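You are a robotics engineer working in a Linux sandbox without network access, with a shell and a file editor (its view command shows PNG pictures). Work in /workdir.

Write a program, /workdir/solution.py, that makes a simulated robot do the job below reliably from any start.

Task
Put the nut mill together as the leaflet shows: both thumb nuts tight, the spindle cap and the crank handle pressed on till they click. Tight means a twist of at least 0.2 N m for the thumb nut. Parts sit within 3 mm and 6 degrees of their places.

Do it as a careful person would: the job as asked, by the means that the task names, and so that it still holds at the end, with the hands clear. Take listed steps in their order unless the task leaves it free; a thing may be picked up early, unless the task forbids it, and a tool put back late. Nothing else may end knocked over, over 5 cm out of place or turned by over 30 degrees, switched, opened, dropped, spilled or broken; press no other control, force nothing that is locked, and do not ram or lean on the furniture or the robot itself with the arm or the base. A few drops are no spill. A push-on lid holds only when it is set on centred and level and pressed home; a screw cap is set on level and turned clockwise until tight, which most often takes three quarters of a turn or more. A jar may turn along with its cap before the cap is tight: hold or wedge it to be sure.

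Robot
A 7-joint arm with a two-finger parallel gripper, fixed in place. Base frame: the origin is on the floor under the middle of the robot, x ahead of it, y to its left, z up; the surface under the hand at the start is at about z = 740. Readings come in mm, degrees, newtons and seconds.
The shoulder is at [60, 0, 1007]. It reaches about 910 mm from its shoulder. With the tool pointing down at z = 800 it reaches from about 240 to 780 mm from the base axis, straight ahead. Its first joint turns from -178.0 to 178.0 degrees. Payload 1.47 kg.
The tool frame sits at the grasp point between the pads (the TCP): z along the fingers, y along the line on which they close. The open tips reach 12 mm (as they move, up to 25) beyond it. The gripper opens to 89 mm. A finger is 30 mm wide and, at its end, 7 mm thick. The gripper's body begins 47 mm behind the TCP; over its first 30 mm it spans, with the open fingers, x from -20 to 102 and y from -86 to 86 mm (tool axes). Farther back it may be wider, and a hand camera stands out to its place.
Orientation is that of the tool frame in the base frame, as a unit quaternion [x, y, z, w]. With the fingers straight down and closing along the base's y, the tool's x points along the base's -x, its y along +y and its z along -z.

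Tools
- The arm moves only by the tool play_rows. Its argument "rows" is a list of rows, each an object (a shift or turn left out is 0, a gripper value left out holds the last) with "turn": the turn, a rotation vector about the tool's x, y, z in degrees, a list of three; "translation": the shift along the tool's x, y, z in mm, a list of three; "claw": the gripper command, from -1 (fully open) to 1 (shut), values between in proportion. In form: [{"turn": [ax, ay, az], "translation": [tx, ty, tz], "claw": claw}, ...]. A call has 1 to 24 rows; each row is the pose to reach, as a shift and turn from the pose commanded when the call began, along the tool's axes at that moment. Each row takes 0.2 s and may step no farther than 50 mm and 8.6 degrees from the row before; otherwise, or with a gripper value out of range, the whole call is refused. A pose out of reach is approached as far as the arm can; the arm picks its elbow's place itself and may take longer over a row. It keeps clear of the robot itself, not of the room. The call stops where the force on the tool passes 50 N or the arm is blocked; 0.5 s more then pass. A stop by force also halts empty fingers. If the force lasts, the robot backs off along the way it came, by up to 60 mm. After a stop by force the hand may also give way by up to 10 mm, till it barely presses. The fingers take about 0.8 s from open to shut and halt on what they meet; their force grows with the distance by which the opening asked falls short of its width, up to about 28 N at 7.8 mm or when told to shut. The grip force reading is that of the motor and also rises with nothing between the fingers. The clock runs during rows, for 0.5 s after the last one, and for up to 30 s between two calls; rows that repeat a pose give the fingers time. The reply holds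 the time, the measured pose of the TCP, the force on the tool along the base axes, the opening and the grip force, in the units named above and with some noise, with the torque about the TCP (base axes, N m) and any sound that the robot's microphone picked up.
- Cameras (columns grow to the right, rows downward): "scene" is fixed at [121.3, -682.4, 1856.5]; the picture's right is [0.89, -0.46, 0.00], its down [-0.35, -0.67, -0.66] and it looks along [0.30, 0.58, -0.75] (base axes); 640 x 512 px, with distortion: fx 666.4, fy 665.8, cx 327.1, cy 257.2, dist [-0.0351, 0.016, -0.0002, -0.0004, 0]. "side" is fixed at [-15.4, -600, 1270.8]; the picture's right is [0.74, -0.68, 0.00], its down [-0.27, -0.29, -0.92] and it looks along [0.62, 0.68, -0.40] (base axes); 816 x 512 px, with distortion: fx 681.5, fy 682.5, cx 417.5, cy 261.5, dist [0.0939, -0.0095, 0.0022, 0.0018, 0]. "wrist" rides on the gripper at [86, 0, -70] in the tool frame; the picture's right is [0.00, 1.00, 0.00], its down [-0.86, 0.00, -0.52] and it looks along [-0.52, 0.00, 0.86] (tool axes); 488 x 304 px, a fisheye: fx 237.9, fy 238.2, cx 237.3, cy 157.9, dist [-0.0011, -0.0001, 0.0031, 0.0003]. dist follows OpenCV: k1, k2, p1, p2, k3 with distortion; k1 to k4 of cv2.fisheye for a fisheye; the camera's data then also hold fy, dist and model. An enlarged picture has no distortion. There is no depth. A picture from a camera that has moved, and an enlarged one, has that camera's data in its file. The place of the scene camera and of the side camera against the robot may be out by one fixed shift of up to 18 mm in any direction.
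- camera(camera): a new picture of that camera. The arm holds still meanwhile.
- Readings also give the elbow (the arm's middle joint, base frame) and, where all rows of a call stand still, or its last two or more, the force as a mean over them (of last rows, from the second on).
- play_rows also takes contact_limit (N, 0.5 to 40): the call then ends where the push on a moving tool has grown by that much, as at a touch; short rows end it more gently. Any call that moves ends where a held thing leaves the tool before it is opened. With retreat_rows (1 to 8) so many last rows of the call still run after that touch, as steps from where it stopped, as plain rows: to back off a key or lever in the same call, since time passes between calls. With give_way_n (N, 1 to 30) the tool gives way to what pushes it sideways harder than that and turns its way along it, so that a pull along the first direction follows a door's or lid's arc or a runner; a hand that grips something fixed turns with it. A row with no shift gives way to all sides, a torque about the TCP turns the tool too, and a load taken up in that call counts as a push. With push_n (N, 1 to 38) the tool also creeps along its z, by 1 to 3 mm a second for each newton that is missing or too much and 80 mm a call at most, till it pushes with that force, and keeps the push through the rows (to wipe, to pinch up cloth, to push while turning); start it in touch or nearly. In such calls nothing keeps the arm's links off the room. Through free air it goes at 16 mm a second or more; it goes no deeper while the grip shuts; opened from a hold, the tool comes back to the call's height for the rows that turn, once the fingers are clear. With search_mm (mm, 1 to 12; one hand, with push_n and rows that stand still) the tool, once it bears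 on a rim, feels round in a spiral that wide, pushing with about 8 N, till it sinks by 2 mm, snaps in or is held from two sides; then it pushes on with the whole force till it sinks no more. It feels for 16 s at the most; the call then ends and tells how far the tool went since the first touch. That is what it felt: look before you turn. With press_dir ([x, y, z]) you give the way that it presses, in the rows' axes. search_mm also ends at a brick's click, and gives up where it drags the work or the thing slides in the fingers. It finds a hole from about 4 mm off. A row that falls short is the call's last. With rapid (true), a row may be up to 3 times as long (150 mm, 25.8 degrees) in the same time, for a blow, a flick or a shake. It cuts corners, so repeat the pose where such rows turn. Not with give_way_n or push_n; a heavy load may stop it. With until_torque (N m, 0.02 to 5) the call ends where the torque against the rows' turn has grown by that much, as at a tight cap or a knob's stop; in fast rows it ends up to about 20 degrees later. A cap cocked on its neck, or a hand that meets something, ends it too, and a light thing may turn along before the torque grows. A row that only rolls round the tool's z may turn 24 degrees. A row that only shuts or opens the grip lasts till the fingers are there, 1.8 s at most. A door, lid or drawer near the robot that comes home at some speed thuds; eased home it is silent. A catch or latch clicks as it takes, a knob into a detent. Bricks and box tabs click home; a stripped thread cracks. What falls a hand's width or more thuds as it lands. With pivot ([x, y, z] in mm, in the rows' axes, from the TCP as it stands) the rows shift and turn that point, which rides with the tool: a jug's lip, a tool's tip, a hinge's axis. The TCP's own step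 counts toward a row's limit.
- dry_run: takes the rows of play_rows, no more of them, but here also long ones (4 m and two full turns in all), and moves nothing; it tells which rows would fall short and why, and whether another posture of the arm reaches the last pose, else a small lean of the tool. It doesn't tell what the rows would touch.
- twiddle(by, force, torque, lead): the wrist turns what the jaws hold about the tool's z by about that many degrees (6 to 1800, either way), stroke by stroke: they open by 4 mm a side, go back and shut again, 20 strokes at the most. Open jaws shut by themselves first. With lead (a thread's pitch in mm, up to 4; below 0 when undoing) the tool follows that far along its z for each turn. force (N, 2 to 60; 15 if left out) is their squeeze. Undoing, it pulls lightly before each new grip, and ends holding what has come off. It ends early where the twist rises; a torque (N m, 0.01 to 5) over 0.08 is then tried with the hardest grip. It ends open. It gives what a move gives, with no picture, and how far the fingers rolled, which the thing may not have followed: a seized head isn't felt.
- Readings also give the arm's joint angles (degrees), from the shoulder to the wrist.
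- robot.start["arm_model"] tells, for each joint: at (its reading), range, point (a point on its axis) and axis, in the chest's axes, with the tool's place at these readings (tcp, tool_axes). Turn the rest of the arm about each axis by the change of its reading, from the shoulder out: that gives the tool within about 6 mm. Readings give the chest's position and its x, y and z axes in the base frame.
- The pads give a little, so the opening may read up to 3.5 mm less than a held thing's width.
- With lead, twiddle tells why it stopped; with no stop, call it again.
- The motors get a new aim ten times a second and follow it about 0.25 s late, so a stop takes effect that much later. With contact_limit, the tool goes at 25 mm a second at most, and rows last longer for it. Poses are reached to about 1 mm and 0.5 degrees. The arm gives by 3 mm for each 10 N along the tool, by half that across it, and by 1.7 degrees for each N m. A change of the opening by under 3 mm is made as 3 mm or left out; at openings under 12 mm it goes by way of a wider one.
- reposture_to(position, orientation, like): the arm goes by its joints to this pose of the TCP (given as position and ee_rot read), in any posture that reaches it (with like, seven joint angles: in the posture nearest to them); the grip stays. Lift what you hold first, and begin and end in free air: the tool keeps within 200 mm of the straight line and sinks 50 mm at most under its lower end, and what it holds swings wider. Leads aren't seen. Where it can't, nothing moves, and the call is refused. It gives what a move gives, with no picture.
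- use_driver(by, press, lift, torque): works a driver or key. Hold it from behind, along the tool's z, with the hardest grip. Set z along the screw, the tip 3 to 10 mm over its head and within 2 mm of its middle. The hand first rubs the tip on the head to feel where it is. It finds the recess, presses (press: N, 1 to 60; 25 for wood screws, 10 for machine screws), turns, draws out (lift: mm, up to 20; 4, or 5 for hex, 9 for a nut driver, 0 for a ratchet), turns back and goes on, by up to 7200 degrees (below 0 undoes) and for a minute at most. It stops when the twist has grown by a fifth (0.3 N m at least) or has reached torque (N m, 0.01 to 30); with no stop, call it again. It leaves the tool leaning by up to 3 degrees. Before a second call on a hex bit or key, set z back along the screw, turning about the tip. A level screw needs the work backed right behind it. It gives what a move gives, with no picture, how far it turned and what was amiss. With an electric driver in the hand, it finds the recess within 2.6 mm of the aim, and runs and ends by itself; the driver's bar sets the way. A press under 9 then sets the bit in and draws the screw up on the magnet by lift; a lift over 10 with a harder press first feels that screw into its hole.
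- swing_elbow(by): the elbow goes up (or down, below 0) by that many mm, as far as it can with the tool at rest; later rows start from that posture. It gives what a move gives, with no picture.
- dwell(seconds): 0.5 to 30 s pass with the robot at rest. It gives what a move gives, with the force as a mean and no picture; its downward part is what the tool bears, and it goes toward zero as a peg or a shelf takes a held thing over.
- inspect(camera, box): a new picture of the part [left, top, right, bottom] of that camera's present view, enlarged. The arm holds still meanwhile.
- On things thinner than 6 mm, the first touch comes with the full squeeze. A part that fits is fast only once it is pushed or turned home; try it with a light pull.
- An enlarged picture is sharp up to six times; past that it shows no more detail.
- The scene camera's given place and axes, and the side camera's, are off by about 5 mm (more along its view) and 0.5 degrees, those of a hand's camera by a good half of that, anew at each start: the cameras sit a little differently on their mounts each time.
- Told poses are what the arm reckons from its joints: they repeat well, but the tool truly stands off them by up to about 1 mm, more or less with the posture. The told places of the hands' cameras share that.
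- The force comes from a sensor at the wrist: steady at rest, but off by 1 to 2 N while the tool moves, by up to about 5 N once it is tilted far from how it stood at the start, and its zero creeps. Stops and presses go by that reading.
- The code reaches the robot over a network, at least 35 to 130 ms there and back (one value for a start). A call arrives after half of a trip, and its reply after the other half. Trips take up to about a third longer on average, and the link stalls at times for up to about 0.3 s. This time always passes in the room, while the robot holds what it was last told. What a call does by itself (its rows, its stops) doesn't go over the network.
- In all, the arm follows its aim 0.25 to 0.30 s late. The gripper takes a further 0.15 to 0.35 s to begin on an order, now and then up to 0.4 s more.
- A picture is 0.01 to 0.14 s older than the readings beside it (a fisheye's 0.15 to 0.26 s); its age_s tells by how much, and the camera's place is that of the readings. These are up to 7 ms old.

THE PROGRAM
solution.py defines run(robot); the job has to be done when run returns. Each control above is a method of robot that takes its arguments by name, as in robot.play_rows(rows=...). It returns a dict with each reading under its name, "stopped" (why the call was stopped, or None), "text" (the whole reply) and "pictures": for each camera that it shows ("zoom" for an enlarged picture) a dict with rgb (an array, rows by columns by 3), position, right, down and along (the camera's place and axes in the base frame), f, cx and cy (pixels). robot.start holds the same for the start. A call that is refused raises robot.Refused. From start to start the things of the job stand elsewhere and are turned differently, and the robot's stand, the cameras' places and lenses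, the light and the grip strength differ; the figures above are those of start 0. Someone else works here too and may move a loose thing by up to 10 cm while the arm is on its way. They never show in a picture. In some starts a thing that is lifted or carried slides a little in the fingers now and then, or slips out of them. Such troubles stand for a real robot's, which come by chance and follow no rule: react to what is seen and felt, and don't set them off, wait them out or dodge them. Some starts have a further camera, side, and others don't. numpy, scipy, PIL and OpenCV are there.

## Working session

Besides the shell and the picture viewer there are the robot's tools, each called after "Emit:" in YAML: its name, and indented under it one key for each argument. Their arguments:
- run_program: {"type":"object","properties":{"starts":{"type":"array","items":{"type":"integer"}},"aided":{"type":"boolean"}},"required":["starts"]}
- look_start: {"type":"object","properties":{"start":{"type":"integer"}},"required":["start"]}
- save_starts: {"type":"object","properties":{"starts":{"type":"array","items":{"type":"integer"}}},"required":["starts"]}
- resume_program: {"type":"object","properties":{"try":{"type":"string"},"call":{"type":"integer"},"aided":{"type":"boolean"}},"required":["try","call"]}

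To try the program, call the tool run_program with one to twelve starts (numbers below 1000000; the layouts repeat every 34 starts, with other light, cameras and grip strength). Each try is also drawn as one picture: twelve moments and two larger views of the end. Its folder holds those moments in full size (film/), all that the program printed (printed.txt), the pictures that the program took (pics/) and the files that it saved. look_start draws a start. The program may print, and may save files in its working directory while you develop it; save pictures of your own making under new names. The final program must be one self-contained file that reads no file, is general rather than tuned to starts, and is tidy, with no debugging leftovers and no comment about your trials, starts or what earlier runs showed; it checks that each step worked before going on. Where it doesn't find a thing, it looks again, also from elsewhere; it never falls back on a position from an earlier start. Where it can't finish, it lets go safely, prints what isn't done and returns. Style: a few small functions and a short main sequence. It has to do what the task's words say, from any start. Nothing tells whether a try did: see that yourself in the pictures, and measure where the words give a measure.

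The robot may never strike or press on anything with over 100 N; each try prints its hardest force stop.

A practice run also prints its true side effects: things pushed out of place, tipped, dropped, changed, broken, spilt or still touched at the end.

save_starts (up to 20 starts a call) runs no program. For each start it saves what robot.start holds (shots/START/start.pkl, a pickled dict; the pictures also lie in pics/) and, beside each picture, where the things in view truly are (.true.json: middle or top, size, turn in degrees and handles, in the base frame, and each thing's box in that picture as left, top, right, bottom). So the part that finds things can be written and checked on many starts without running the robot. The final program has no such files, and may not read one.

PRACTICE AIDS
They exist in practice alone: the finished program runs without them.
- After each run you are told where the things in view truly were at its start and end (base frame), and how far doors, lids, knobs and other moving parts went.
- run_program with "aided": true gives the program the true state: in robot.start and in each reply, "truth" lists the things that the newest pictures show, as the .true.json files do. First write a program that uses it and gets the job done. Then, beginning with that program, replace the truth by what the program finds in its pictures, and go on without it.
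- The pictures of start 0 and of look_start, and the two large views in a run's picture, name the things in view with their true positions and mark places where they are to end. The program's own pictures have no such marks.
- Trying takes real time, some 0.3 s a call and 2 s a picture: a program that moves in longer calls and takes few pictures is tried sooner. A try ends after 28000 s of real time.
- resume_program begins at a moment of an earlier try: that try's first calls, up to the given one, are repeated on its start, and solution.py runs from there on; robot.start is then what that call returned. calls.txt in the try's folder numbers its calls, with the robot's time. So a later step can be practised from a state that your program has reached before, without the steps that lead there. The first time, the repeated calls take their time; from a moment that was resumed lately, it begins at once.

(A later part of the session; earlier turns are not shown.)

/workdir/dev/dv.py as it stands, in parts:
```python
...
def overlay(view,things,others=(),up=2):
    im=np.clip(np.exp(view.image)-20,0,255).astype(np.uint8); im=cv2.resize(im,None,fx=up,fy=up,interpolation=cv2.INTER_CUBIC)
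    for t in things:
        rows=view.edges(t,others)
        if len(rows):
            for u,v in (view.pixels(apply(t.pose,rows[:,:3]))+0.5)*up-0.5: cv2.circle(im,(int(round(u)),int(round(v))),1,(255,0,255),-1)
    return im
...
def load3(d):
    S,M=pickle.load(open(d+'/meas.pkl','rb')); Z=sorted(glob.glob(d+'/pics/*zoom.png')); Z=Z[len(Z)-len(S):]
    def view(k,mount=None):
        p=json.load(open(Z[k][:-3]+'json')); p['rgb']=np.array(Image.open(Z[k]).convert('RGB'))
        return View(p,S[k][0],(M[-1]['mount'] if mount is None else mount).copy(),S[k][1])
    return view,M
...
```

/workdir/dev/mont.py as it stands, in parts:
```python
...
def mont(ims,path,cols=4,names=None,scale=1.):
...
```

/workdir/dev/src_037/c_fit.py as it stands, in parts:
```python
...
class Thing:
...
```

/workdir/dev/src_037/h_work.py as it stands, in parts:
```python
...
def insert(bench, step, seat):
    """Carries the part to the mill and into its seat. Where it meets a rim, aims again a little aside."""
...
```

Emit:
run_program:
  starts: [94,204,205,206,207,208,209,210,211,212,213,214]

```text
start 94: the program ran to its end; ended at 1240 s after 570 calls; force stops 0; side effects: none; picture: runs/037_start94/film.png
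truly, at the start (base frame, mm): nut mill base middle [655.0, -18.0, 825.0], turned 3.0 degrees; meal cup middle [569.0, 202.0, 764.0], turned 173.0 degrees; mill deck middle [735.0, 196.0, 750.0], turned 2.0 degrees; burr ring middle [505.0, 83.0, 754.0], turned -78.0 degrees; burr spindle middle [761.0, 82.0, 813.0], turned -93.0 degrees; feed auger middle [520.0, -7.0, 756.0], turned -54.0 degrees; copper hopper middle [824.0, -238.0, 766.0], turned -166.0 degrees; spacer sleeve middle [838.0, 44.0, 777.0], turned -93.0 degrees; spacer sleeve middle [699.0, -116.0, 777.0], turned -119.0 degrees; mill bridge middle [770.0, -83.0, 744.0], turned -81.0 degrees; blue thrust collar middle [484.0, -276.0, 746.0], turned 132.0 degrees; red setting ring middle [566.0, -132.0, 745.0], turned 81.0 degrees; mill crank middle [642.0, -190.0, 756.0], turned -75.0 degrees; thumb nut middle [526.0, -76.0, 747.0], turned 1.0 degrees; thumb nut middle [675.0, 92.0, 747.0], turned 12.0 degrees; spindle cap middle [667.0, -287.0, 749.0], turned 120.0 degrees
truly, at the end (base frame, mm): nut mill base middle [655.0, -18.0, 825.0], turned 3.0 degrees; meal cup middle [656.0, -29.0, 776.0], turned 3.0 degrees; mill deck middle [655.0, -18.0, 816.0], turned 2.0 degrees; burr ring middle [655.0, -18.0, 826.0], turned -90.0 degrees; burr spindle middle [656.0, -18.0, 874.0], turned -89.0 degrees; feed auger middle [655.0, -18.0, 857.0], turned -101.0 degrees; copper hopper middle [655.0, -19.0, 853.0], turned -148.0 degrees; spacer sleeve middle [705.0, -16.0, 849.0], turned -164.0 degrees; spacer sleeve middle [605.0, -21.0, 849.0], turned -41.0 degrees; mill bridge middle [656.0, -18.0, 890.0], turned 3.0 degrees; blue thrust collar middle [656.0, -18.0, 900.0], turned 165.0 degrees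; red setting ring middle [657.0, -18.0, 912.0], turned 69.0 degrees; mill crank middle [690.0, -18.0, 932.0], turned 1.0 degrees; thumb nut middle [705.0, -16.0, 901.0], turned 13.0 degrees; thumb nut middle [605.0, -21.0, 901.0], turned -91.0 degrees; spindle cap middle [657.0, -18.0, 943.0], turned 140.0 degrees
the handle has moved; looking again
DONE

start 204: the program ran to its end; ended at 1262 s after 576 calls; force stops 0; side effects: none; picture: runs/037_start204/film.png
truly, at the start (base frame, mm): nut mill base middle [516.0, 130.0, 825.0], turned -91.0 degrees; meal cup middle [450.0, 320.0, 764.0], turned -72.0 degrees; mill deck middle [675.0, 301.0, 750.0], turned -90.0 degrees; burr ring middle [389.0, 82.0, 754.0], turned -139.0 degrees; burr spindle middle [718.0, 194.0, 813.0], turned -88.0 degrees; feed auger middle [547.0, -166.0, 756.0], turned -84.0 degrees; copper hopper middle [736.0, -177.0, 766.0], turned -127.0 degrees; spacer sleeve middle [658.0, -84.0, 777.0], turned -66.0 degrees; spacer sleeve middle [726.0, -25.0, 777.0], turned -116.0 degrees; mill bridge middle [673.0, 80.0, 744.0], turned -85.0 degrees; blue thrust collar middle [452.0, -71.0, 746.0], turned 178.0 degrees; red setting ring middle [602.0, -61.0, 745.0], turned 143.0 degrees; mill crank middle [530.0, -25.0, 756.0], turned 83.0 degrees; thumb nut middle [424.0, -23.0, 747.0], turned 171.0 degrees; thumb nut middle [385.0, 151.0, 747.0], turned 12.0 degrees; spindle cap middle [673.0, -25.0, 749.0], turned 26.0 degrees
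truly, at the end (base frame, mm): nut mill base middle [516.0, 130.0, 825.0], turned -91.0 degrees; meal cup middle [505.0, 129.0, 776.0], turned -91.0 degrees; mill deck middle [516.0, 129.0, 816.0], turned -91.0 degrees; burr ring middle [516.0, 128.0, 826.0], turned -50.0 degrees; burr spindle middle [516.0, 129.0, 874.0], turned -91.0 degrees; feed auger middle [516.0, 129.0, 857.0], turned -59.0 degrees; copper hopper middle [516.0, 128.0, 853.0], turned -79.0 degrees; spacer sleeve middle [516.0, 79.0, 849.0], turned -8.0 degrees; spacer sleeve middle [517.0, 179.0, 849.0], turned 2.0 degrees; mill bridge middle [517.0, 129.0, 890.0], turned -91.0 degrees; blue thrust collar middle [516.0, 129.0, 900.0], turned -152.0 degrees; red setting ring middle [516.0, 128.0, 912.0], turned -160.0 degrees; mill crank middle [516.0, 95.0, 932.0], turned -91.0 degrees; thumb nut middle [516.0, 80.0, 901.0], turned -114.0 degrees; thumb nut middle [517.0, 180.0, 901.0], turned 23.0 degrees; spindle cap middle [516.0, 128.0, 943.0], turned 64.0 degrees
the part has slipped out of the fingers; looking again
DONE

start 205: the program ran to its end; ended at 1383 s after 677 calls; force stops 0; side effects: none; picture: runs/037_start205/film.png
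truly, at the start (base frame, mm): nut mill base middle [438.0, 68.0, 825.0], turned 108.0 degrees; meal cup middle [648.0, 265.0, 764.0], turned -82.0 degrees; mill deck middle [785.0, 252.0, 750.0], turned -83.0 degrees; burr ring middle [619.0, -122.0, 754.0], turned 4.0 degrees; burr spindle middle [819.0, 133.0, 813.0], turned -87.0 degrees; feed auger middle [501.0, -212.0, 756.0], turned -140.0 degrees; copper hopper middle [751.0, -184.0, 766.0], turned -86.0 degrees; spacer sleeve middle [826.0, 29.0, 777.0], turned -99.0 degrees; spacer sleeve middle [751.0, -116.0, 777.0], turned -84.0 degrees; mill bridge middle [738.0, 19.0, 744.0], turned 93.0 degrees; blue thrust collar middle [684.0, -87.0, 746.0], turned -73.0 degrees; red setting ring middle [592.0, -197.0, 745.0], turned -143.0 degrees; mill crank middle [494.0, -79.0, 756.0], turned -61.0 degrees; thumb nut middle [513.0, 230.0, 747.0], turned 50.0 degrees; thumb nut middle [563.0, 79.0, 747.0], turned -73.0 degrees; spindle cap middle [565.0, -17.0, 749.0], turned 170.0 degrees
truly, at the end (base frame, mm): nut mill base middle [438.0, 68.0, 825.0], turned 108.0 degrees; meal cup middle [448.0, 72.0, 776.0], turned 108.0 degrees; mill deck middle [439.0, 68.0, 816.0], turned -72.0 degrees; burr ring middle [439.0, 67.0, 826.0], turned -54.0 degrees; burr spindle middle [439.0, 67.0, 874.0], turned -72.0 degrees; feed auger middle [438.0, 67.0, 857.0], turned -89.0 degrees; copper hopper middle [439.0, 67.0, 853.0], turned -100.0 degrees; spacer sleeve middle [423.0, 116.0, 849.0], turned -157.0 degrees; spacer sleeve middle [453.0, 20.0, 849.0], turned -42.0 degrees; mill bridge middle [438.0, 67.0, 890.0], turned 108.0 degrees; blue thrust collar middle [439.0, 67.0, 900.0], turned -147.0 degrees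; red setting ring middle [439.0, 68.0, 912.0], turned -162.0 degrees; mill crank middle [429.0, 99.0, 932.0], turned 108.0 degrees; thumb nut middle [423.0, 116.0, 901.0], turned -78.0 degrees; thumb nut middle [453.0, 20.0, 901.0], turned 171.0 degrees; spindle cap middle [439.0, 67.0, 943.0], turned -179.0 degrees
the cap does not go in; looking again
DONE

start 206: the program ran to its end; ended at 1341 s after 586 calls; force stops 0; side effects: none; picture: runs/037_start206/film.png
truly, at the start (base frame, mm): nut mill base middle [596.0, 113.0, 825.0], turned -2.0 degrees; meal cup middle [424.0, 324.0, 764.0], turned -49.0 degrees; mill deck middle [651.0, 329.0, 750.0], turned -99.0 degrees; burr ring middle [395.0, 78.0, 754.0], turned -85.0 degrees; burr spindle middle [767.0, 263.0, 813.0], turned -92.0 degrees; feed auger middle [603.0, -46.0, 756.0], turned 71.0 degrees; copper hopper middle [700.0, -56.0, 766.0], turned 12.0 degrees; spacer sleeve middle [746.0, 122.0, 777.0], turned -107.0 degrees; spacer sleeve middle [741.0, 29.0, 777.0], turned -85.0 degrees; mill bridge middle [700.0, 124.0, 744.0], turned -85.0 degrees; blue thrust collar middle [337.0, -9.0, 746.0], turned -167.0 degrees; red setting ring middle [610.0, -110.0, 745.0], turned 109.0 degrees; mill crank middle [522.0, -93.0, 756.0], turned 75.0 degrees; thumb nut middle [448.0, 147.0, 747.0], turned -44.0 degrees; thumb nut middle [541.0, 331.0, 747.0], turned 12.0 degrees; spindle cap middle [552.0, 231.0, 749.0], turned 58.0 degrees
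truly, at the end (base frame, mm): nut mill base middle [596.0, 113.0, 825.0], turned -2.0 degrees; meal cup middle [596.0, 102.0, 776.0], turned -2.0 degrees; mill deck middle [596.0, 114.0, 816.0], turned 178.0 degrees; burr ring middle [596.0, 114.0, 826.0], turned -86.0 degrees; burr spindle middle [596.0, 114.0, 874.0], turned -120.0 degrees; feed auger middle [595.0, 114.0, 857.0], turned 86.0 degrees; copper hopper middle [596.0, 114.0, 853.0], turned 21.0 degrees; spacer sleeve middle [646.0, 112.0, 849.0], turned -154.0 degrees; spacer sleeve middle [546.0, 115.0, 849.0], turned -57.0 degrees; mill bridge middle [596.0, 113.0, 890.0], turned 178.0 degrees; blue thrust collar middle [596.0, 114.0, 900.0], turned -168.0 degrees; red setting ring middle [597.0, 114.0, 912.0], turned 136.0 degrees; mill crank middle [630.0, 113.0, 932.0], turned -2.0 degrees; thumb nut middle [646.0, 112.0, 901.0], turned -88.0 degrees; thumb nut middle [546.0, 115.0, 901.0], turned -45.0 degrees; spindle cap middle [597.0, 114.0, 943.0], turned -15.0 degrees
DONE

start 207: the program ran to its end; ended at 1205 s after 549 calls; force stops 0; side effects: none; picture: runs/037_start207/film.png
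truly, at the start (base frame, mm): nut mill base middle [530.0, 110.0, 825.0], turned -90.0 degrees; meal cup middle [437.0, 267.0, 764.0], turned -2.0 degrees; mill deck middle [669.0, 301.0, 750.0], turned -92.0 degrees; burr ring middle [598.0, -164.0, 754.0], turned -146.0 degrees; burr spindle middle [726.0, 189.0, 813.0], turned -87.0 degrees; feed auger middle [613.0, -106.0, 756.0], turned 172.0 degrees; copper hopper middle [706.0, -184.0, 766.0], turned 20.0 degrees; spacer sleeve middle [722.0, 105.0, 777.0], turned -89.0 degrees; spacer sleeve middle [607.0, -60.0, 777.0], turned -95.0 degrees; mill bridge middle [372.0, -39.0, 744.0], turned -93.0 degrees; blue thrust collar middle [547.0, -50.0, 746.0], turned -154.0 degrees; red setting ring middle [669.0, 91.0, 745.0], turned -141.0 degrees; mill crank middle [467.0, -38.0, 756.0], turned -44.0 degrees; thumb nut middle [340.0, 73.0, 747.0], turned -170.0 degrees; thumb nut middle [627.0, 168.0, 747.0], turned -3.0 degrees; spindle cap middle [417.0, 118.0, 749.0], turned -139.0 degrees
truly, at the end (base frame, mm): nut mill base middle [530.0, 110.0, 825.0], turned -90.0 degrees; meal cup middle [519.0, 110.0, 776.0], turned -90.0 degrees; mill deck middle [530.0, 110.0, 816.0], turned -90.0 degrees; burr ring middle [530.0, 111.0, 826.0], turned -10.0 degrees; burr spindle middle [530.0, 111.0, 874.0], turned -91.0 degrees; feed auger middle [531.0, 111.0, 857.0], turned 102.0 degrees; copper hopper middle [530.0, 111.0, 853.0], turned 78.0 degrees; spacer sleeve middle [530.0, 60.0, 849.0], turned -74.0 degrees; spacer sleeve middle [530.0, 160.0, 849.0], turned -36.0 degrees; mill bridge middle [530.0, 110.0, 890.0], turned 90.0 degrees; blue thrust collar middle [531.0, 110.0, 900.0], turned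 -64.0 degrees; red setting ring middle [531.0, 110.0, 912.0], turned -95.0 degrees; mill crank middle [532.0, 77.0, 932.0], turned -88.0 degrees; thumb nut middle [530.0, 60.0, 901.0], turned -151.0 degrees; thumb nut middle [530.0, 160.0, 901.0], turned 61.0 degrees; spindle cap middle [531.0, 110.0, 943.0], turned 82.0 degrees
DONE

start 208: the program ran to its end; ended at 1145 s after 545 calls; force stops 0; side effects: none; picture: runs/037_start208/film.png
truly, at the start (base frame, mm): nut mill base middle [530.0, 60.0, 825.0], turned -90.0 degrees; meal cup middle [345.0, 183.0, 764.0], turned -33.0 degrees; mill deck middle [664.0, 256.0, 750.0], turned -100.0 degrees; burr ring middle [374.0, -23.0, 754.0], turned 45.0 degrees; burr spindle middle [715.0, 89.0, 813.0], turned -90.0 degrees; feed auger middle [677.0, -121.0, 756.0], turned 55.0 degrees; copper hopper middle [731.0, -224.0, 766.0], turned -127.0 degrees; spacer sleeve middle [692.0, -33.0, 777.0], turned -78.0 degrees; spacer sleeve middle [736.0, -121.0, 777.0], turned -71.0 degrees; mill bridge middle [651.0, 73.0, 744.0], turned -93.0 degrees; blue thrust collar middle [449.0, -212.0, 746.0], turned 92.0 degrees; red setting ring middle [291.0, -185.0, 745.0], turned -60.0 degrees; mill crank middle [614.0, -178.0, 756.0], turned -1.0 degrees; thumb nut middle [500.0, 250.0, 747.0], turned -51.0 degrees; thumb nut middle [565.0, -46.0, 747.0], turned 149.0 degrees; spindle cap middle [491.0, -243.0, 749.0], turned -22.0 degrees
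truly, at the end (base frame, mm): nut mill base middle [530.0, 60.0, 825.0], turned -90.0 degrees; meal cup middle [519.0, 61.0, 776.0], turned -90.0 degrees; mill deck middle [529.0, 60.0, 816.0], turned -90.0 degrees; burr ring middle [529.0, 61.0, 826.0], turned 90.0 degrees; burr spindle middle [530.0, 61.0, 874.0], turned -89.0 degrees; feed auger middle [529.0, 61.0, 857.0], turned 94.0 degrees; copper hopper middle [530.0, 61.0, 853.0], turned -80.0 degrees; spacer sleeve middle [530.0, 110.0, 849.0], turned -17.0 degrees; spacer sleeve middle [530.0, 11.0, 849.0], turned 33.0 degrees; mill bridge middle [530.0, 60.0, 890.0], turned -90.0 degrees; blue thrust collar middle [530.0, 61.0, 900.0], turned -147.0 degrees; red setting ring middle [530.0, 60.0, 912.0], turned 32.0 degrees; mill crank middle [530.0, 27.0, 932.0], turned -89.0 degrees; thumb nut middle [530.0, 110.0, 901.0], turned -20.0 degrees; thumb nut middle [530.0, 10.0, 901.0], turned -58.0 degrees; spindle cap middle [530.0, 61.0, 943.0], turned 25.0 degrees
DONE

start 209: the program ran to its end; ended at 1233 s after 573 calls; force stops 0; side effects: none; picture: runs/037_start209/film.png
truly, at the start (base frame, mm): nut mill base middle [533.0, 9.0, 825.0], turned -91.0 degrees; meal cup middle [446.0, 181.0, 764.0], turned -101.0 degrees; mill deck middle [686.0, 188.0, 750.0], turned -93.0 degrees; burr ring middle [406.0, -264.0, 754.0], turned -150.0 degrees; burr spindle middle [683.0, 77.0, 813.0], turned -89.0 degrees; feed auger middle [613.0, -173.0, 756.0], turned 90.0 degrees; copper hopper middle [741.0, -276.0, 766.0], turned -38.0 degrees; spacer sleeve middle [714.0, -21.0, 777.0], turned -88.0 degrees; spacer sleeve middle [726.0, -187.0, 777.0], turned -110.0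 degrees; mill bridge middle [640.0, -74.0, 744.0], turned -86.0 degrees; blue thrust collar middle [346.0, -22.0, 746.0], turned -27.0 degrees; red setting ring middle [495.0, -194.0, 745.0], turned -91.0 degrees; mill crank middle [543.0, -128.0, 756.0], turned -92.0 degrees; thumb nut middle [465.0, -92.0, 747.0], turned 168.0 degrees; thumb nut middle [346.0, 41.0, 747.0], turned -115.0 degrees; spindle cap middle [588.0, 141.0, 749.0], turned -6.0 degrees
truly, at the end (base frame, mm): nut mill base middle [533.0, 9.0, 825.0], turned -91.0 degrees; meal cup middle [522.0, 9.0, 776.0], turned -91.0 degrees; mill deck middle [534.0, 9.0, 816.0], turned -91.0 degrees; burr ring middle [534.0, 9.0, 826.0], turned -76.0 degrees; burr spindle middle [534.0, 9.0, 874.0], turned -89.0 degrees; feed auger middle [534.0, 9.0, 857.0], turned -165.0 degrees; copper hopper middle [534.0, 9.0, 853.0], turned 21.0 degrees; spacer sleeve middle [534.0, 59.0, 849.0], turned -45.0 degrees; spacer sleeve middle [533.0, -41.0, 849.0], turned -111.0 degrees; mill bridge middle [534.0, 9.0, 890.0], turned 89.0 degrees; blue thrust collar middle [534.0, 9.0, 900.0], turned 91.0 degrees; red setting ring middle [534.0, 8.0, 912.0], turned -45.0 degrees; mill crank middle [534.0, -25.0, 932.0], turned -89.0 degrees; thumb nut middle [534.0, 59.0, 901.0], turned -22.0 degrees; thumb nut middle [532.0, -41.0, 901.0], turned 52.0 degrees; spindle cap middle [534.0, 9.0, 943.0], turned -67.0 degrees
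the part has slipped out of the fingers; looking again
DONE

start 210: the program ran to its end; ended at 1170 s after 562 calls; force stops 0; side effects: none; picture: runs/037_start210/film.png
truly, at the start (base frame, mm): nut mill base middle [593.0, 10.0, 825.0], turned -97.0 degrees; meal cup middle [575.0, 258.0, 764.0], turned -91.0 degrees; mill deck middle [738.0, 246.0, 750.0], turned -98.0 degrees; burr ring middle [700.0, -121.0, 754.0], turned 103.0 degrees; burr spindle middle [668.0, 135.0, 813.0], turned -127.0 degrees; feed auger middle [619.0, -107.0, 756.0], turned -162.0 degrees; copper hopper middle [784.0, -219.0, 766.0], turned -150.0 degrees; spacer sleeve middle [779.0, -6.0, 777.0], turned -72.0 degrees; spacer sleeve middle [696.0, -34.0, 777.0], turned -73.0 degrees; mill bridge middle [758.0, 98.0, 744.0], turned -71.0 degrees; blue thrust collar middle [461.0, 149.0, 746.0], turned -179.0 degrees; red setting ring middle [491.0, -207.0, 745.0], turned -174.0 degrees; mill crank middle [470.0, 5.0, 756.0], turned -57.0 degrees; thumb nut middle [390.0, 110.0, 747.0], turned 11.0 degrees; thumb nut middle [571.0, 125.0, 747.0], turned 152.0 degrees; spindle cap middle [587.0, -190.0, 749.0], turned -35.0 degrees
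truly, at the end (base frame, mm): nut mill base middle [593.0, 10.0, 825.0], turned -97.0 degrees; meal cup middle [582.0, 12.0, 776.0], turned -97.0 degrees; mill deck middle [593.0, 10.0, 816.0], turned -97.0 degrees; burr ring middle [593.0, 10.0, 826.0], turned -158.0 degrees; burr spindle middle [593.0, 10.0, 874.0], turned -158.0 degrees; feed auger middle [593.0, 10.0, 857.0], turned 123.0 degrees; copper hopper middle [593.0, 11.0, 853.0], turned -96.0 degrees; spacer sleeve middle [587.0, -39.0, 849.0], turned 25.0 degrees; spacer sleeve middle [600.0, 61.0, 849.0], turned -20.0 degrees; mill bridge middle [593.0, 10.0, 890.0], turned 83.0 degrees; blue thrust collar middle [593.0, 10.0, 900.0], turned -113.0 degrees; red setting ring middle [593.0, 9.0, 912.0], turned -93.0 degrees; mill crank middle [589.0, -23.0, 932.0], turned -98.0 degrees; thumb nut middle [587.0, -39.0, 901.0], turned -40.0 degrees; thumb nut middle [600.0, 60.0, 901.0], turned 125.0 degrees; spindle cap middle [593.0, 10.0, 943.0], turned -21.0 degrees
the nut has moved; looking again
DONE

start 211: the program ran to its end; ended at 1207 s after 542 calls; force stops 0; side effects: none; picture: runs/037_start211/film.png
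truly, at the start (base frame, mm): nut mill base middle [574.0, 91.0, 825.0], turned -86.0 degrees; meal cup middle [544.0, 309.0, 764.0], turned -83.0 degrees; mill deck middle [712.0, 298.0, 750.0], turned 3.0 degrees; burr ring middle [411.0, 70.0, 754.0], turned -34.0 degrees; burr spindle middle [775.0, 130.0, 813.0], turned -83.0 degrees; feed auger middle [546.0, -126.0, 756.0], turned -168.0 degrees; copper hopper middle [756.0, -149.0, 766.0], turned -76.0 degrees; spacer sleeve middle [766.0, 69.0, 777.0], turned -77.0 degrees; spacer sleeve middle [741.0, -36.0, 777.0], turned -119.0 degrees; mill bridge middle [693.0, 125.0, 744.0], turned -91.0 degrees; blue thrust collar middle [452.0, -31.0, 746.0], turned -114.0 degrees; red setting ring middle [668.0, -186.0, 745.0], turned 114.0 degrees; mill crank middle [567.0, -63.0, 756.0], turned 160.0 degrees; thumb nut middle [399.0, 244.0, 747.0], turned 81.0 degrees; thumb nut middle [558.0, 219.0, 747.0], turned 171.0 degrees; spindle cap middle [464.0, -80.0, 749.0], turned 164.0 degrees
truly, at the end (base frame, mm): nut mill base middle [574.0, 91.0, 825.0], turned -86.0 degrees; meal cup middle [563.0, 90.0, 776.0], turned -86.0 degrees; mill deck middle [574.0, 92.0, 816.0], turned -86.0 degrees; burr ring middle [575.0, 91.0, 826.0], turned -14.0 degrees; burr spindle middle [574.0, 91.0, 874.0], turned -83.0 degrees; feed auger middle [574.0, 91.0, 857.0], turned -118.0 degrees; copper hopper middle [575.0, 90.0, 853.0], turned -10.0 degrees; spacer sleeve middle [578.0, 42.0, 849.0], turned -177.0 degrees; spacer sleeve middle [571.0, 141.0, 849.0], turned -54.0 degrees; mill bridge middle [574.0, 91.0, 890.0], turned 94.0 degrees; blue thrust collar middle [574.0, 91.0, 900.0], turned 44.0 degrees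; red setting ring middle [574.0, 90.0, 912.0], turned -163.0 degrees; mill crank middle [578.0, 57.0, 932.0], turned -83.0 degrees; thumb nut middle [578.0, 41.0, 901.0], turned -62.0 degrees; thumb nut middle [570.0, 141.0, 901.0], turned -79.0 degrees; spindle cap middle [575.0, 90.0, 943.0], turned -151.0 degrees
DONE

start 212: the program ran to its end; ended at 1480 s after 710 calls; force stops 0; side effects: none; picture: runs/037_start212/film.png
truly, at the start (base frame, mm): nut mill base middle [564.0, -28.0, 825.0], turned -141.0 degrees; meal cup middle [720.0, 20.0, 764.0], turned 29.0 degrees; mill deck middle [847.0, -137.0, 750.0], turned -133.0 degrees; burr ring middle [561.0, -373.0, 754.0], turned 1.0 degrees; burr spindle middle [746.0, -322.0, 813.0], turned -121.0 degrees; feed auger middle [544.0, -172.0, 756.0], turned 172.0 degrees; copper hopper middle [537.0, -495.0, 766.0], turned 3.0 degrees; spacer sleeve middle [721.0, -385.0, 777.0], turned -132.0 degrees; spacer sleeve middle [690.0, -292.0, 777.0], turned -151.0 degrees; mill bridge middle [599.0, -246.0, 744.0], turned -103.0 degrees; blue thrust collar middle [375.0, -209.0, 746.0], turned 112.0 degrees; red setting ring middle [610.0, -429.0, 745.0], turned 24.0 degrees; mill crank middle [414.0, -414.0, 756.0], turned 108.0 degrees; thumb nut middle [445.0, -179.0, 747.0], turned -26.0 degrees; thumb nut middle [477.0, -234.0, 747.0], turned -116.0 degrees; spindle cap middle [720.0, -123.0, 749.0], turned -22.0 degrees
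truly, at the end (base frame, mm): nut mill base middle [564.0, -28.0, 825.0], turned -141.0 degrees; meal cup middle [557.0, -19.0, 776.0], turned -141.0 degrees; mill deck middle [564.0, -28.0, 816.0], turned -141.0 degrees; burr ring middle [565.0, -28.0, 826.0], turned 10.0 degrees; burr spindle middle [565.0, -28.0, 874.0], turned -72.0 degrees; feed auger middle [564.0, -29.0, 857.0], turned 151.0 degrees; copper hopper middle [565.0, -28.0, 853.0], turned 44.0 degrees; spacer sleeve middle [526.0, -59.0, 849.0], turned -84.0 degrees; spacer sleeve middle [603.0, 4.0, 849.0], turned -103.0 degrees; mill bridge middle [564.0, -28.0, 890.0], turned 39.0 degrees; blue thrust collar middle [565.0, -29.0, 900.0], turned 178.0 degrees; red setting ring middle [565.0, -29.0, 912.0], turned 32.0 degrees; mill crank middle [539.0, -50.0, 932.0], turned -141.0 degrees; thumb nut middle [525.0, -59.0, 901.0], turned 13.0 degrees; thumb nut middle [603.0, 4.0, 901.0], turned -75.0 degrees; spindle cap middle [565.0, -29.0, 943.0], turned -78.0 degrees
the part has slipped out of the fingers; looking again
the part has slipped out of the fingers; looking again
the part has slipped out of the fingers; looking again
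DONE

start 213: the program ran to its end; ended at 1254 s after 591 calls; force stops 0; side effects: none; picture: runs/037_start213/film.png
truly, at the start (base frame, mm): nut mill base middle [577.0, 153.0, 825.0], turned -89.0 degrees; meal cup middle [575.0, 365.0, 764.0], turned -85.0 degrees; mill deck middle [723.0, 357.0, 750.0], turned -93.0 degrees; burr ring middle [541.0, 270.0, 754.0], turned -109.0 degrees; burr spindle middle [764.0, 222.0, 813.0], turned -94.0 degrees; feed auger middle [458.0, 57.0, 756.0], turned -109.0 degrees; copper hopper middle [578.0, -32.0, 766.0], turned 116.0 degrees; spacer sleeve middle [778.0, 121.0, 777.0], turned -74.0 degrees; spacer sleeve middle [690.0, -50.0, 777.0], turned -57.0 degrees; mill bridge middle [725.0, 99.0, 744.0], turned -84.0 degrees; blue thrust collar middle [665.0, 45.0, 746.0], turned 60.0 degrees; red setting ring middle [673.0, -130.0, 745.0], turned -37.0 degrees; mill crank middle [439.0, 129.0, 756.0], turned -31.0 degrees; thumb nut middle [477.0, 297.0, 747.0], turned -60.0 degrees; thumb nut middle [695.0, 207.0, 747.0], turned 37.0 degrees; spindle cap middle [385.0, 60.0, 749.0], turned -19.0 degrees
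truly, at the end (base frame, mm): nut mill base middle [577.0, 153.0, 825.0], turned -89.0 degrees; meal cup middle [566.0, 153.0, 776.0], turned -89.0 degrees; mill deck middle [577.0, 153.0, 816.0], turned -89.0 degrees; burr ring middle [578.0, 153.0, 826.0], turned -141.0 degrees; burr spindle middle [577.0, 153.0, 874.0], turned -120.0 degrees; feed auger middle [577.0, 153.0, 857.0], turned -101.0 degrees; copper hopper middle [578.0, 152.0, 853.0], turned 167.0 degrees; spacer sleeve middle [578.0, 103.0, 849.0], turned -43.0 degrees; spacer sleeve middle [577.0, 202.0, 849.0], turned 4.0 degrees; mill bridge middle [577.0, 152.0, 890.0], turned -89.0 degrees; blue thrust collar middle [578.0, 152.0, 900.0], turned -178.0 degrees; red setting ring middle [578.0, 152.0, 912.0], turned 37.0 degrees; mill crank middle [578.0, 119.0, 932.0], turned -90.0 degrees; thumb nut middle [578.0, 103.0, 901.0], turned -23.0 degrees; thumb nut middle [576.0, 203.0, 901.0], turned 88.0 degrees; spindle cap middle [578.0, 152.0, 943.0], turned -29.0 degrees
the part has slipped out of the fingers; looking again
DONE

start 214: the program ran to its end; ended at 1271 s after 565 calls; force stops 0; side effects: none; picture: runs/037_start214/film.png
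truly, at the start (base frame, mm): nut mill base middle [527.0, 128.0, 825.0], turned -94.0 degrees; meal cup middle [376.0, 256.0, 764.0], turned 145.0 degrees; mill deck middle [626.0, 289.0, 750.0], turned -84.0 degrees; burr ring middle [376.0, -56.0, 754.0], turned 106.0 degrees; burr spindle middle [711.0, 176.0, 813.0], turned -79.0 degrees; feed auger middle [545.0, 31.0, 756.0], turned -8.0 degrees; copper hopper middle [661.0, -120.0, 766.0], turned -100.0 degrees; spacer sleeve middle [702.0, 46.0, 777.0], turned -77.0 degrees; spacer sleeve middle [714.0, -17.0, 777.0], turned -111.0 degrees; mill bridge middle [390.0, 93.0, 744.0], turned 64.0 degrees; blue thrust collar middle [746.0, -203.0, 746.0], turned -143.0 degrees; red setting ring middle [542.0, -55.0, 745.0], turned 49.0 degrees; mill crank middle [580.0, -140.0, 756.0], turned 80.0 degrees; thumb nut middle [630.0, 180.0, 747.0], turned -110.0 degrees; thumb nut middle [719.0, 102.0, 747.0], turned 167.0 degrees; spindle cap middle [362.0, -156.0, 749.0], turned 5.0 degrees
truly, at the end (base frame, mm): nut mill base middle [527.0, 128.0, 825.0], turned -94.0 degrees; meal cup middle [516.0, 128.0, 776.0], turned -94.0 degrees; mill deck middle [528.0, 128.0, 816.0], turned -94.0 degrees; burr ring middle [528.0, 128.0, 826.0], turned 147.0 degrees; burr spindle middle [528.0, 127.0, 874.0], turned -34.0 degrees; feed auger middle [528.0, 128.0, 857.0], turned -71.0 degrees; copper hopper middle [528.0, 127.0, 853.0], turned -43.0 degrees; spacer sleeve middle [530.0, 177.0, 849.0], turned -21.0 degrees; spacer sleeve middle [524.0, 78.0, 849.0], turned -10.0 degrees; mill bridge middle [528.0, 127.0, 890.0], turned 86.0 degrees; blue thrust collar middle [529.0, 127.0, 900.0], turned -41.0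 degrees; red setting ring middle [528.0, 126.0, 912.0], turned 133.0 degrees; mill crank middle [526.0, 93.0, 932.0], turned -95.0 degrees; thumb nut middle [530.0, 177.0, 901.0], turned -67.0 degrees; thumb nut middle [524.0, 78.0, 901.0], turned 60.0 degrees; spindle cap middle [529.0, 126.0, 943.0], turned 36.0 degrees
the burr ring has moved; looking again
DONE
```

```bash
cd /workdir; awk '/=== step 14/,/=== step 15/' runs/037_start205/log.txt | grep -v "there?" | cut -c1-190 | head -90; echo; grep -E "MISHAP|regrip|plan|rake|drag" runs/037_start212/log.txt | cut -c1-160
```

```text
[494] === step 14 t 1131.50
[494] plan cap 3.77 [ -1.73 566.15 767.48   1.73   0.  ] [  8.85 443.22 961.48  -6.13  -0.  ]
[496]    see cap 0.69 0.84 d [-0.31  0.06  0.  ] turn [-0. -0. -0.] 
[496]    see cap 0.69 0.85 d [-0.31  0.06  0.  ] turn [-0. -0. -0.] 
[498]    see cap 0.72 0.97 d [-0.23  0.14  0.  ] turn [-0. -0.  0.] 
[501]       feel False left [-0.46 -0.53  0.32] f [-0.12 -0.06  0.19] 34.00
[502]    see cap 0.76 0.98 d [-0.24 -0.09  0.  ] turn [-0. -0.  0.] 
[503]    grasped 21.60 [-0.12 -0.06  0.16]
[506]    see cap -0.06 0.45 d [-0.   -0.44 -1.07] turn [-0.01 -0.   -0.  ] 
[506]    see cap 0.27 0.45 d [ 0.03  0.32 13.25] turn [ 0.   -0.03  0.  ] 
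[507]    see base 0.61 0.80 d [ 0.74  0.7  -0.  ] turn [ 0.   -0.   -0.22] 
[507]    see base 0.60 0.80 d [ 0.88  0.8  -0.  ] turn [ 0.   -0.   -0.25] 
[509]    see base 0.61 0.80 d [ 0.35 -0.34 -0.  ] turn [ 0.   -0.   -0.01] 
[509]    see base 0.60 0.79 d [ 0.24 -0.3  -0.  ] turn [ 0.   -0.    0.06] 
[510]    see spindle tip 0.34 0.51 d [ 2.51 -0.35 -0.02] turn [-0.  0.  0.] 
[511]    see cap -0.12 0.38 d [-0.   -0.   -1.85] turn [-0.01  0.    0.  ] 
[511]    see cap 0.27 0.45 d [ 0.03  0.2  13.33] turn [-0.02 -0.03 -0.  ] 
[514]       feel True left [ 0.38 -0.   11.2 ] f [-0.13  0.09  0.76] 21.60
[516]       feel True left [ 0.28  0.1  11.2 ] f [-0.19 -0.12  0.72] 21.60
[516]    lowered to 11.20
[518]       feel False left [-0.1 -0.1 -0.5] f [-0.31 -0.08 -0.03] 21.60
[520]    see base 0.59 0.78 d [ 0.13  0.18 -0.  ] turn [ 0.   -0.    0.08] 
[520]    see base 0.59 0.78 d [ 0.13  0.18 -0.  ] turn [ 0.   -0.    0.08] 
[521]    see spindle tip 0.37 0.59 d [2.82 0.14 0.01] turn [0. 0. 0.] 
[522]    see cap -0.11 0.39 d [-0.    0.03 -1.85] turn [-0.03 -0.01 -0.  ] 
[522]    see cap 0.26 0.44 d [ 0.03  0.33 13.38] turn [-0.02 -0.04 -0.  ] 
[525]       feel True left [-0.05  0.08 11.  ] f [0.02 0.08 0.31] 21.60
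[527]       feel True left [ 0.15 -0.22 11.  ] f [-0.21 -0.22  0.59] 21.60
[527]    lowered to 11.00
[529]       feel False left [-0.3 -0.2  0. ] f [-0.16 -0.23 -0.17] 21.60
[531]    see base 0.58 0.79 d [0.   0.01 0.  ] turn [ 0.  -0.   0.1] 
[531]    see base 0.58 0.79 d [0.   0.01 0.  ] turn [ 0.  -0.   0.1] 
[532]    see spindle tip 0.31 0.53 d [ 1.79  0.09 -0.  ] turn [ 0. -0. -0.] 
[533]    see cap -0.11 0.41 d [-0.    0.14 -1.91] turn [0. 0. 0.] 
[533]    see cap 0.27 0.46 d [ 0.03  0.31 13.52] turn [-0.02 -0.03  0.  ] 
[536]       feel True left [-0.75 -0.26 11.2 ] f [-0.45 -0.08  0.71] 21.60
[538]       feel True left [-0.35 -0.26 11.2 ] f [-0.27 -0.21  0.53] 21.60
[538]    lowered to 11.20
[540]       feel False left [-0.7  0.4 -0.5] f [-0.11 -0.16  0.18] 21.60
[542]    see base 0.56 0.80 d [ 0.23  0.08 -0.  ] turn [ 0.   -0.   -0.05] 
[542]    see base 0.56 0.80 d [ 0.14  0.06 -0.  ] turn [ 0.   -0.   -0.01] 
[543]    see spindle tip 0.35 0.54 d [ 2.38 -0.85 -0.01] turn [ 0. -0. -0.] 
[544]    see cap -0.13 0.36 d [-0.    0.13 -1.52] turn [ 0.01 -0.01 -0.  ] 
[544]    see cap 0.27 0.44 d [ 0.03  0.22 13.43] turn [-0.02 -0.03  0.  ] 
[547]       feel True left [-0.09  0.19 11.1 ] f [-0.26 -0.04  0.51] 21.60
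[549]       feel True left [ 0.11  0.19 11.1 ] f [-0.16  0.24  0.29] 21.60
[549]    lowered to 11.10
[551]       feel False left [-0.5  0.  -0.1] f [-0.1  -0.39 -0.04] 21.60
[553]    see base 0.56 0.80 d [-0.33 -0.15  0.  ] turn [ 0.   -0.    0.05] 
[553]    see base 0.56 0.80 d [-0.28 -0.16  0.  ] turn [ 0. -0. -0.] 
[554]    see spindle tip 0.36 0.55 d [ 2.07 -0.86 -0.01] turn [-0.  0.  0.] 
[555]    see cap -0.12 0.41 d [-0.    0.03 -1.88] turn [-0.02 -0.   -0.  ] 
[555]    see cap 0.26 0.46 d [ 0.03  0.38 13.35] turn [-0.01 -0.03  0.  ] 
[558]       feel True left [-0.59  0.21 11.2 ] f [-0.35 -0.09  0.72] 21.60
[560]       feel True left [-0.29  0.01 11.2 ] f [-0.41 -0.19  0.77] 21.60
[560]    lowered to 11.20
[562]       feel False left [-0.2  0.   0.1] f [-0.04 -0.29  0.12] 21.60
[564]    see base 0.58 0.80 d [ 0.3  -0.01  0.  ] turn [ 0.   -0.   -0.12] 
[564]    see base 0.58 0.80 d [ 0.26 -0.04  0.  ] turn [ 0.   -0.   -0.12] 
[565]    see spindle tip 0.34 0.59 d [2.91 0.47 0.  ] turn [-0.  0.  0.] 
[566]    see cap -0.10 0.42 d [-0.    0.1  -1.99] turn [ 0.02  0.   -0.  ] 
[566]    see cap 0.27 0.43 d [ 0.03  0.27 13.45] turn [-0.04 -0.03 -0.  ] 
[569]       feel True left [-0.11  0.29 11.  ] f [-0.24 -0.24  0.43] 21.60
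[571]       feel True left [ 0.09 -0.11 10.9 ] f [-0.68 -0.18  0.67] 21.60
[571]    lowered to 10.90
[573]       feel False left [-0.9  0.5  0. ] f [-0.3  -0.33  0.21] 21.60
[573] MISHAP the cap does not go in True hand at [  1.58   0.73 237.7 ]
[576]    see cap -0.19 0.42 d [-0.   -0.31 -1.35] turn [-0.01 -0.01  0.  ] 
[576]    see cap 0.27 0.42 d [ 0.03  0.11 13.71] turn [-0.01 -0.03 -0.  ] 
[578]    see cap -0.23 0.33 d [0.   0.09 1.13] turn [ 0.01 -0.   -0.  ] 
[578]    see cap 0.25 0.44 d [ 0.03  0.11 13.54] turn [-0.   -0.03 -0.  ] 
[580]       feel False left [-1.7   0.29 -0.2 ] f [-0.33 -0.32 -0.03] 21.60
[582]       feel True left [-0.6   0.09  7.  ] f [-0.7  -0.34  0.89] 21.60
[584]       feel True left [-0.4   0.19  7.  ] f [-0.27 -0.29  0.65] 21.60
[600] find cap | 0.75 0.00 [574. -15.] up | 0.67 0.07 [738. 408.] 80 | 0.67 0.05 [739. 407.] 73 | 0.63 0.07 [742. 399.] -109
[604] find cap | 0.79 0.00 [574. -15.] up | 0.43 0.00 [577. -15.] 174 | 0.37 0.00 [577. -15.] 167 | 0.30 0.00 [570. -18.] 37
[604] plan cap 3.74 [ -1.5  574.2  767.48   1.5    0.  ] [  8.77 444.58 961.48  -6.21  -0.  ]
[606]    see cap 0.70 0.85 d [-0.01  0.33 -0.  ] turn [-0. -0. -0.] 
[606]    see cap 0.70 0.86 d [-0.01  0.33 -0.  ] turn [-0. -0. -0.] 
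[608]    see cap 0.72 0.97 d [-0.46 -0.36  0.  ] turn [-0. -0.  0.] 
[611]       feel False left [-0.52  0.68  0.02] f [-0.39 -0.34  0.36] 33.50
[612]    see cap 0.75 0.97 d [-0.28 -0.18  0.  ] turn [-0. -0. -0.] 
[613]    grasped 21.60 [-0.4  -0.34  0.39]
[616]    see cap 0.32 0.92 d [ 0.01 -0.21 -2.37] turn [-0.    0.01  0.  ] 
[616]    see cap 0.32 0.92 d [ 0.01 -0.21 -2.37] turn [-0.    0.01  0.  ] 
[617]    see base 0.60 0.79 d [-0.24  0.11 -0.  ] turn [ 0.   -0.    0.14] 
[617]    see base 0.60 0.79 d [-0.2   0.12 -0.  ] turn [ 0.   -0.    0.12] 
[619]    see base 0.61 0.82 d [ 0.1  -0.03  0.  ] turn [ 0.   -0.   -0.08] 
[619]    see base 0.61 0.82 d [ 0.1  -0.03  0.  ] turn [ 0.   -0.   -0.08] 
[620]    see spindle tip 0.52 0.82 d [ 0.41  0.64 -0.01] turn [ 0. -0. -0.] 

[60] plan cup 2.90 [ -0.76 737.6  801.49  29.72   0.  ] [   1.14  534.34  813.49 -142.2    -0.  ]
[92] regrip deck 8.38 [ -9.23 859.3  774.61  -3.51  22.  ] [-33.46 565.68 774.61 -26.54  22.  ]
[112] plan deck 4.24 [-33.47 565.8  770.64 -11.53   0.  ] [ -2.87 565.13 836.64  -3.03   0.  ]
[126] MISHAP the part has slipped out of the fingers False hand at [251.51 162.28  83.2 ]
[141] plan deck 4.27 [-33.44 564.41 770.64 -12.56   0.  ] [ -2.76 565.32 836.64  -3.25   0.  ]
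[172] plan burr ring 6.20 [-33.57 674.09 781.06  18.57  -0.  ] [ -2.77 564.6  853.06  -2.77   0.  ]
[199] plan spindle 5.98 [-23.37 813.43 879.34  -6.63  15.  ] [ -2.84 565.83 940.34  27.37  15.  ]
[226] plan auger 7.78 [-17.55 570.97 784.34  32.55   8.  ] [ -2.83 566.19 897.34  -2.98   8.  ]
[254] plan sleeve 2.40 [-22.92 750.75 817.5   -7.08  -0.  ] [  0.33 604.66 889.5    8.77   0.  ]
[282] plan sleeve 6.72 [-28.09 818.06 820.51  -1.91  15.  ] [ -6.47 529.4  892.51  30.48  15.  ]
[310] plan hopper 7.26 [-42.68 732.21 799.46  -2.32   8.  ] [ -2.79 566.99 897.46  -3.15   8.  ]
[337] plan bridge 3.49 [-22.29 648.07 766.82 -80.84   0.  ] [ -2.81 566.71 912.82  42.02   0.  ]
[368] plan nut 4.62 [-26.12 532.41 767.35  -3.88   0.  ] [  0.36 603.29 921.35  38.58  -0.  ]
[403] plan nut 4.59 [-21.84 480.06 767.35   6.84   0.  ] [ -6.41 529.06 921.35  45.51  -0.  ]
[413] MISHAP the part has slipped out of the fingers False hand at [188.13  42.06  86.1 ]
[432] plan nut 4.59 [-21.24 477.45 767.35   6.24   0.  ] [ -6.41 529.06 921.35  45.51  -0.  ]
[467] plan collar 5.90 [-29.13 429.87 767.44  -0.87  -0.  ] [ -2.78 565.57 921.44  42.01  -0.  ]
[495] plan red ring 2.58 [-35.13 747.12 766.34  35.13  -0.  ] [ -2.84 565.19 932.34  11.84  -0.  ]
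[523] plan crank 7.66 [-46.35 615.57 773.49 -10.6    0.  ] [ -2.86 566.   950.49  57.22  -0.  ]
[551] plan cap 4.13 [ -9.67 731.82 767.48  54.67   0.  ] [ -2.81 565.42 961.48  -3.09  -0.  ]
[584] plan handle 2.56 [-13.73 705.16 777.35  -1.27  -0.  ] [ -7.8  518.49 957.85  47.02   3.6 ]
[595] MISHAP the part has slipped out of the fingers False hand at [ 27.95  86.2  289.4 ]
[615] regrip handle 1.98 [-58.43 633.14 768.58 -73.57   2.3 ] [-32.6  645.08 768.58  -9.4    2.3 ]
[652] regrip handle 8.56 [-32.59 636.28 770.4   -9.41  52.3 ] [-31.31 653.62 770.73  61.31 -35.  ]
[674] plan handle 2.61 [-32.61 645.79 777.35   2.61   0.  ] [ -7.78 518.3  957.85  46.78   3.6 ]
```

```bash
cd /workdir && ls runs/037_start205/film | head -20; cat dev/mont.py; for s in 94 204 205 206 207 208 209 210 211 212 213 214; do echo -n "$s: "; grep -E "pressed|SEAT handle|crank off" runs/037_start$s/log.txt | cut -c1-100 | tr '\n' ' ' | sed 's/  */ /g'; echo; done
```

```text
00_0s.png
01_32s.png
02_112s.png
03_145s.png
04_206s.png
05_293s.png
06_405s.png
07_562s.png
08_881s.png
09_1048s.png
10_1227s.png
11_1383s.png
from PIL import Image, ImageDraw
import numpy as np
def mont(ims,path,cols=4,names=None,scale=1.):
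    ims=[Image.fromarray(i) if isinstance(i,np.ndarray) else (Image.open(i).convert('RGB') if isinstance(i,str) else i) for i in ims]
    if scale!=1: ims=[i.resize((int(i.width*scale),int(i.height*scale)),Image.LANCZOS) for i in ims]
    w=max(i.width for i in ims); h=max(i.height for i in ims)
    im=Image.new('RGB',(w*min(cols,len(ims)),h*((len(ims)+cols-1)//cols))); d=ImageDraw.Draw(im)
    for k,i in enumerate(ims):
        im.paste(i,(k%cols*w,k//cols*h))
        if names: d.text((k%cols*w+3,k//cols*h+3),str(names[k]),fill=(255,0,255))
    im.save(path)
94: [497] pressed [ 1.63 -0.07 193.69] True [-1.41 -0.53 9.89] [565] pressed [ 68.08 -1.56 175.1 ] True [ 3.68 -0.81 16.83] [566] crank off -1.40 [569] SEAT handle 0.46 [ 0.5 -0.55 -0.53] -0.00 
204: [531] pressed [ -0.28 0.65 193.83] True [-0.22 -0.19 12.26] [570] pressed [ 65.63 4.13 176.9 ] True [ 0.79 -4.62 15.69] [571] crank off 3.47 [575] SEAT handle 0.77 [ 0.44 -0.39 0.41] 0.00 
205: [632] pressed [ -1.18 -0.89 193.42] True [-6.47 -1.41 13.97] [671] pressed [ 63.34 -12.99 176.44] True [-1.01 3.98 15.21] [672] crank off -11.24 [676] SEAT handle 0.56 [-0.55 -0.04 0.3 ] -0.00 
206: [539] pressed [ 1.15 0.62 193.55] True [-3.16 -0.79 10.69] [580] pressed [ 67.34 3.35 176.88] True [ 2.19 0.37 15.39] [581] crank off 3.02 [585] SEAT handle 0.62 [-0.46 0.52 0.43] 0.00 
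207: [505] pressed [ -0.32 1.07 193.18] True [-3. 0.03 10.15] [544] pressed [ 66.07 2.82 177.31] True [-1.04 -4.2 14.86] [545] crank off 1.87 [548] SEAT handle 0.43 [-0. 0.53 0.09] 0.00 
208: [498] pressed [ -0.59 0.42 193.37] True [-2.52 0.09 12.73] [540] pressed [ 65.15 2.16 175.06] True [ 0.52 -4.75 16.29] [541] crank off 1.62 [544] SEAT handle 0.66 [-0.67 0.04 0.34] 0.00 
209: [529] pressed [ -0.02 1.42 193.52] True [-4.32 0.32 13.01] [568] pressed [ 64.52 0.65 176.61] True [-0.49 -4.5 15.71] [569] crank off 0.40 [572] SEAT handle 0.64 [-0.66 0.02 0.12] 0.00 
210: [517] pressed [ -0.14 0.54 193.29] True [-3.27 0.01 11.77] [556] pressed [ 65.4 3.27 176.96] True [-0.33 -3.01 13.32] [557] crank off 2.96 [561] SEAT handle 0.73 [-0.01 -0.81 0.03] -0.00 
211: [498] pressed [ 0.06 0.54 193.45] True [-5.24 -0.85 11.4 ] [537] pressed [ 66.06 2.51 176.37] True [-0.21 -3.54 12.8 ] [538] crank off 1.84 [541] SEAT handle 0.51 [ 0.51 0.51 -0.03] -0.00 
212: [577] pressed [ -1.39 1.19 193.46] True [-2.09 -0.32 11.15] [704] pressed [ 64.27 3.18 178.8 ] True [-3.98 -3.38 13.39] [705] crank off 2.91 [709] SEAT handle 0.76 [-0.08 -0.48 0.54] 0.00 
213: [544] pressed [ 0.76 0.81 193.6 ] True [-3.43 0.31 8.4 ] [585] pressed [ 66.04 4.61 176.25] True [ 0.45 -3.16 14.84] [586] crank off 4.04 [590] SEAT handle 0.54 [-0.51 -0.58 -0.12] -0.00 
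214: [520] pressed [ 0.28 1.39 193.45] True [-2.14 0.01 12.8 ] [559] pressed [ 66.11 4.38 176.34] True [ 0.13 -4.62 14.79] [560] crank off 3.96 [564] SEAT handle 0.75 [ 0.41 -0.51 -0.04] 0.00 
```

```bash
cd /workdir && ls runs/037_start205/o50[3-9]* runs/037_start205/o51[01]* runs/037_start205/o616* && python3 - <<'EOF'
import sys; sys.path.insert(0,'dev')
from dv import *
view,M=load3('runs/037_start205')
ims=[]
for m in M:
    if m['call'] in (506,511,616) and m['kind']=='cap':
        v=view(m['shot'],m['mount']); ims.append(overlay(v,[Thing('cap',m['after'])],up=1)); 
ims.append(overlay(v,[],up=1))
for m in M:
    if m['call']==506: ims.append(overlay(view(m['shot'],m['mount']),[],up=1)); break
mont(ims,'/tmp/a.png',4)
print([i.shape for i in ims])
EOF
```

```text
runs/037_start205/o506_cap.png
runs/037_start205/o507_base.png
runs/037_start205/o509_base.png
runs/037_start205/o510_spindle_tip.png
runs/037_start205/o511_cap.png
runs/037_start205/o616_cap.png
[(488, 488, 3), (488, 488, 3), (488, 488, 3), (488, 488, 3), (488, 488, 3), (488, 488, 3), (488, 488, 3), (488, 488, 3)]
```

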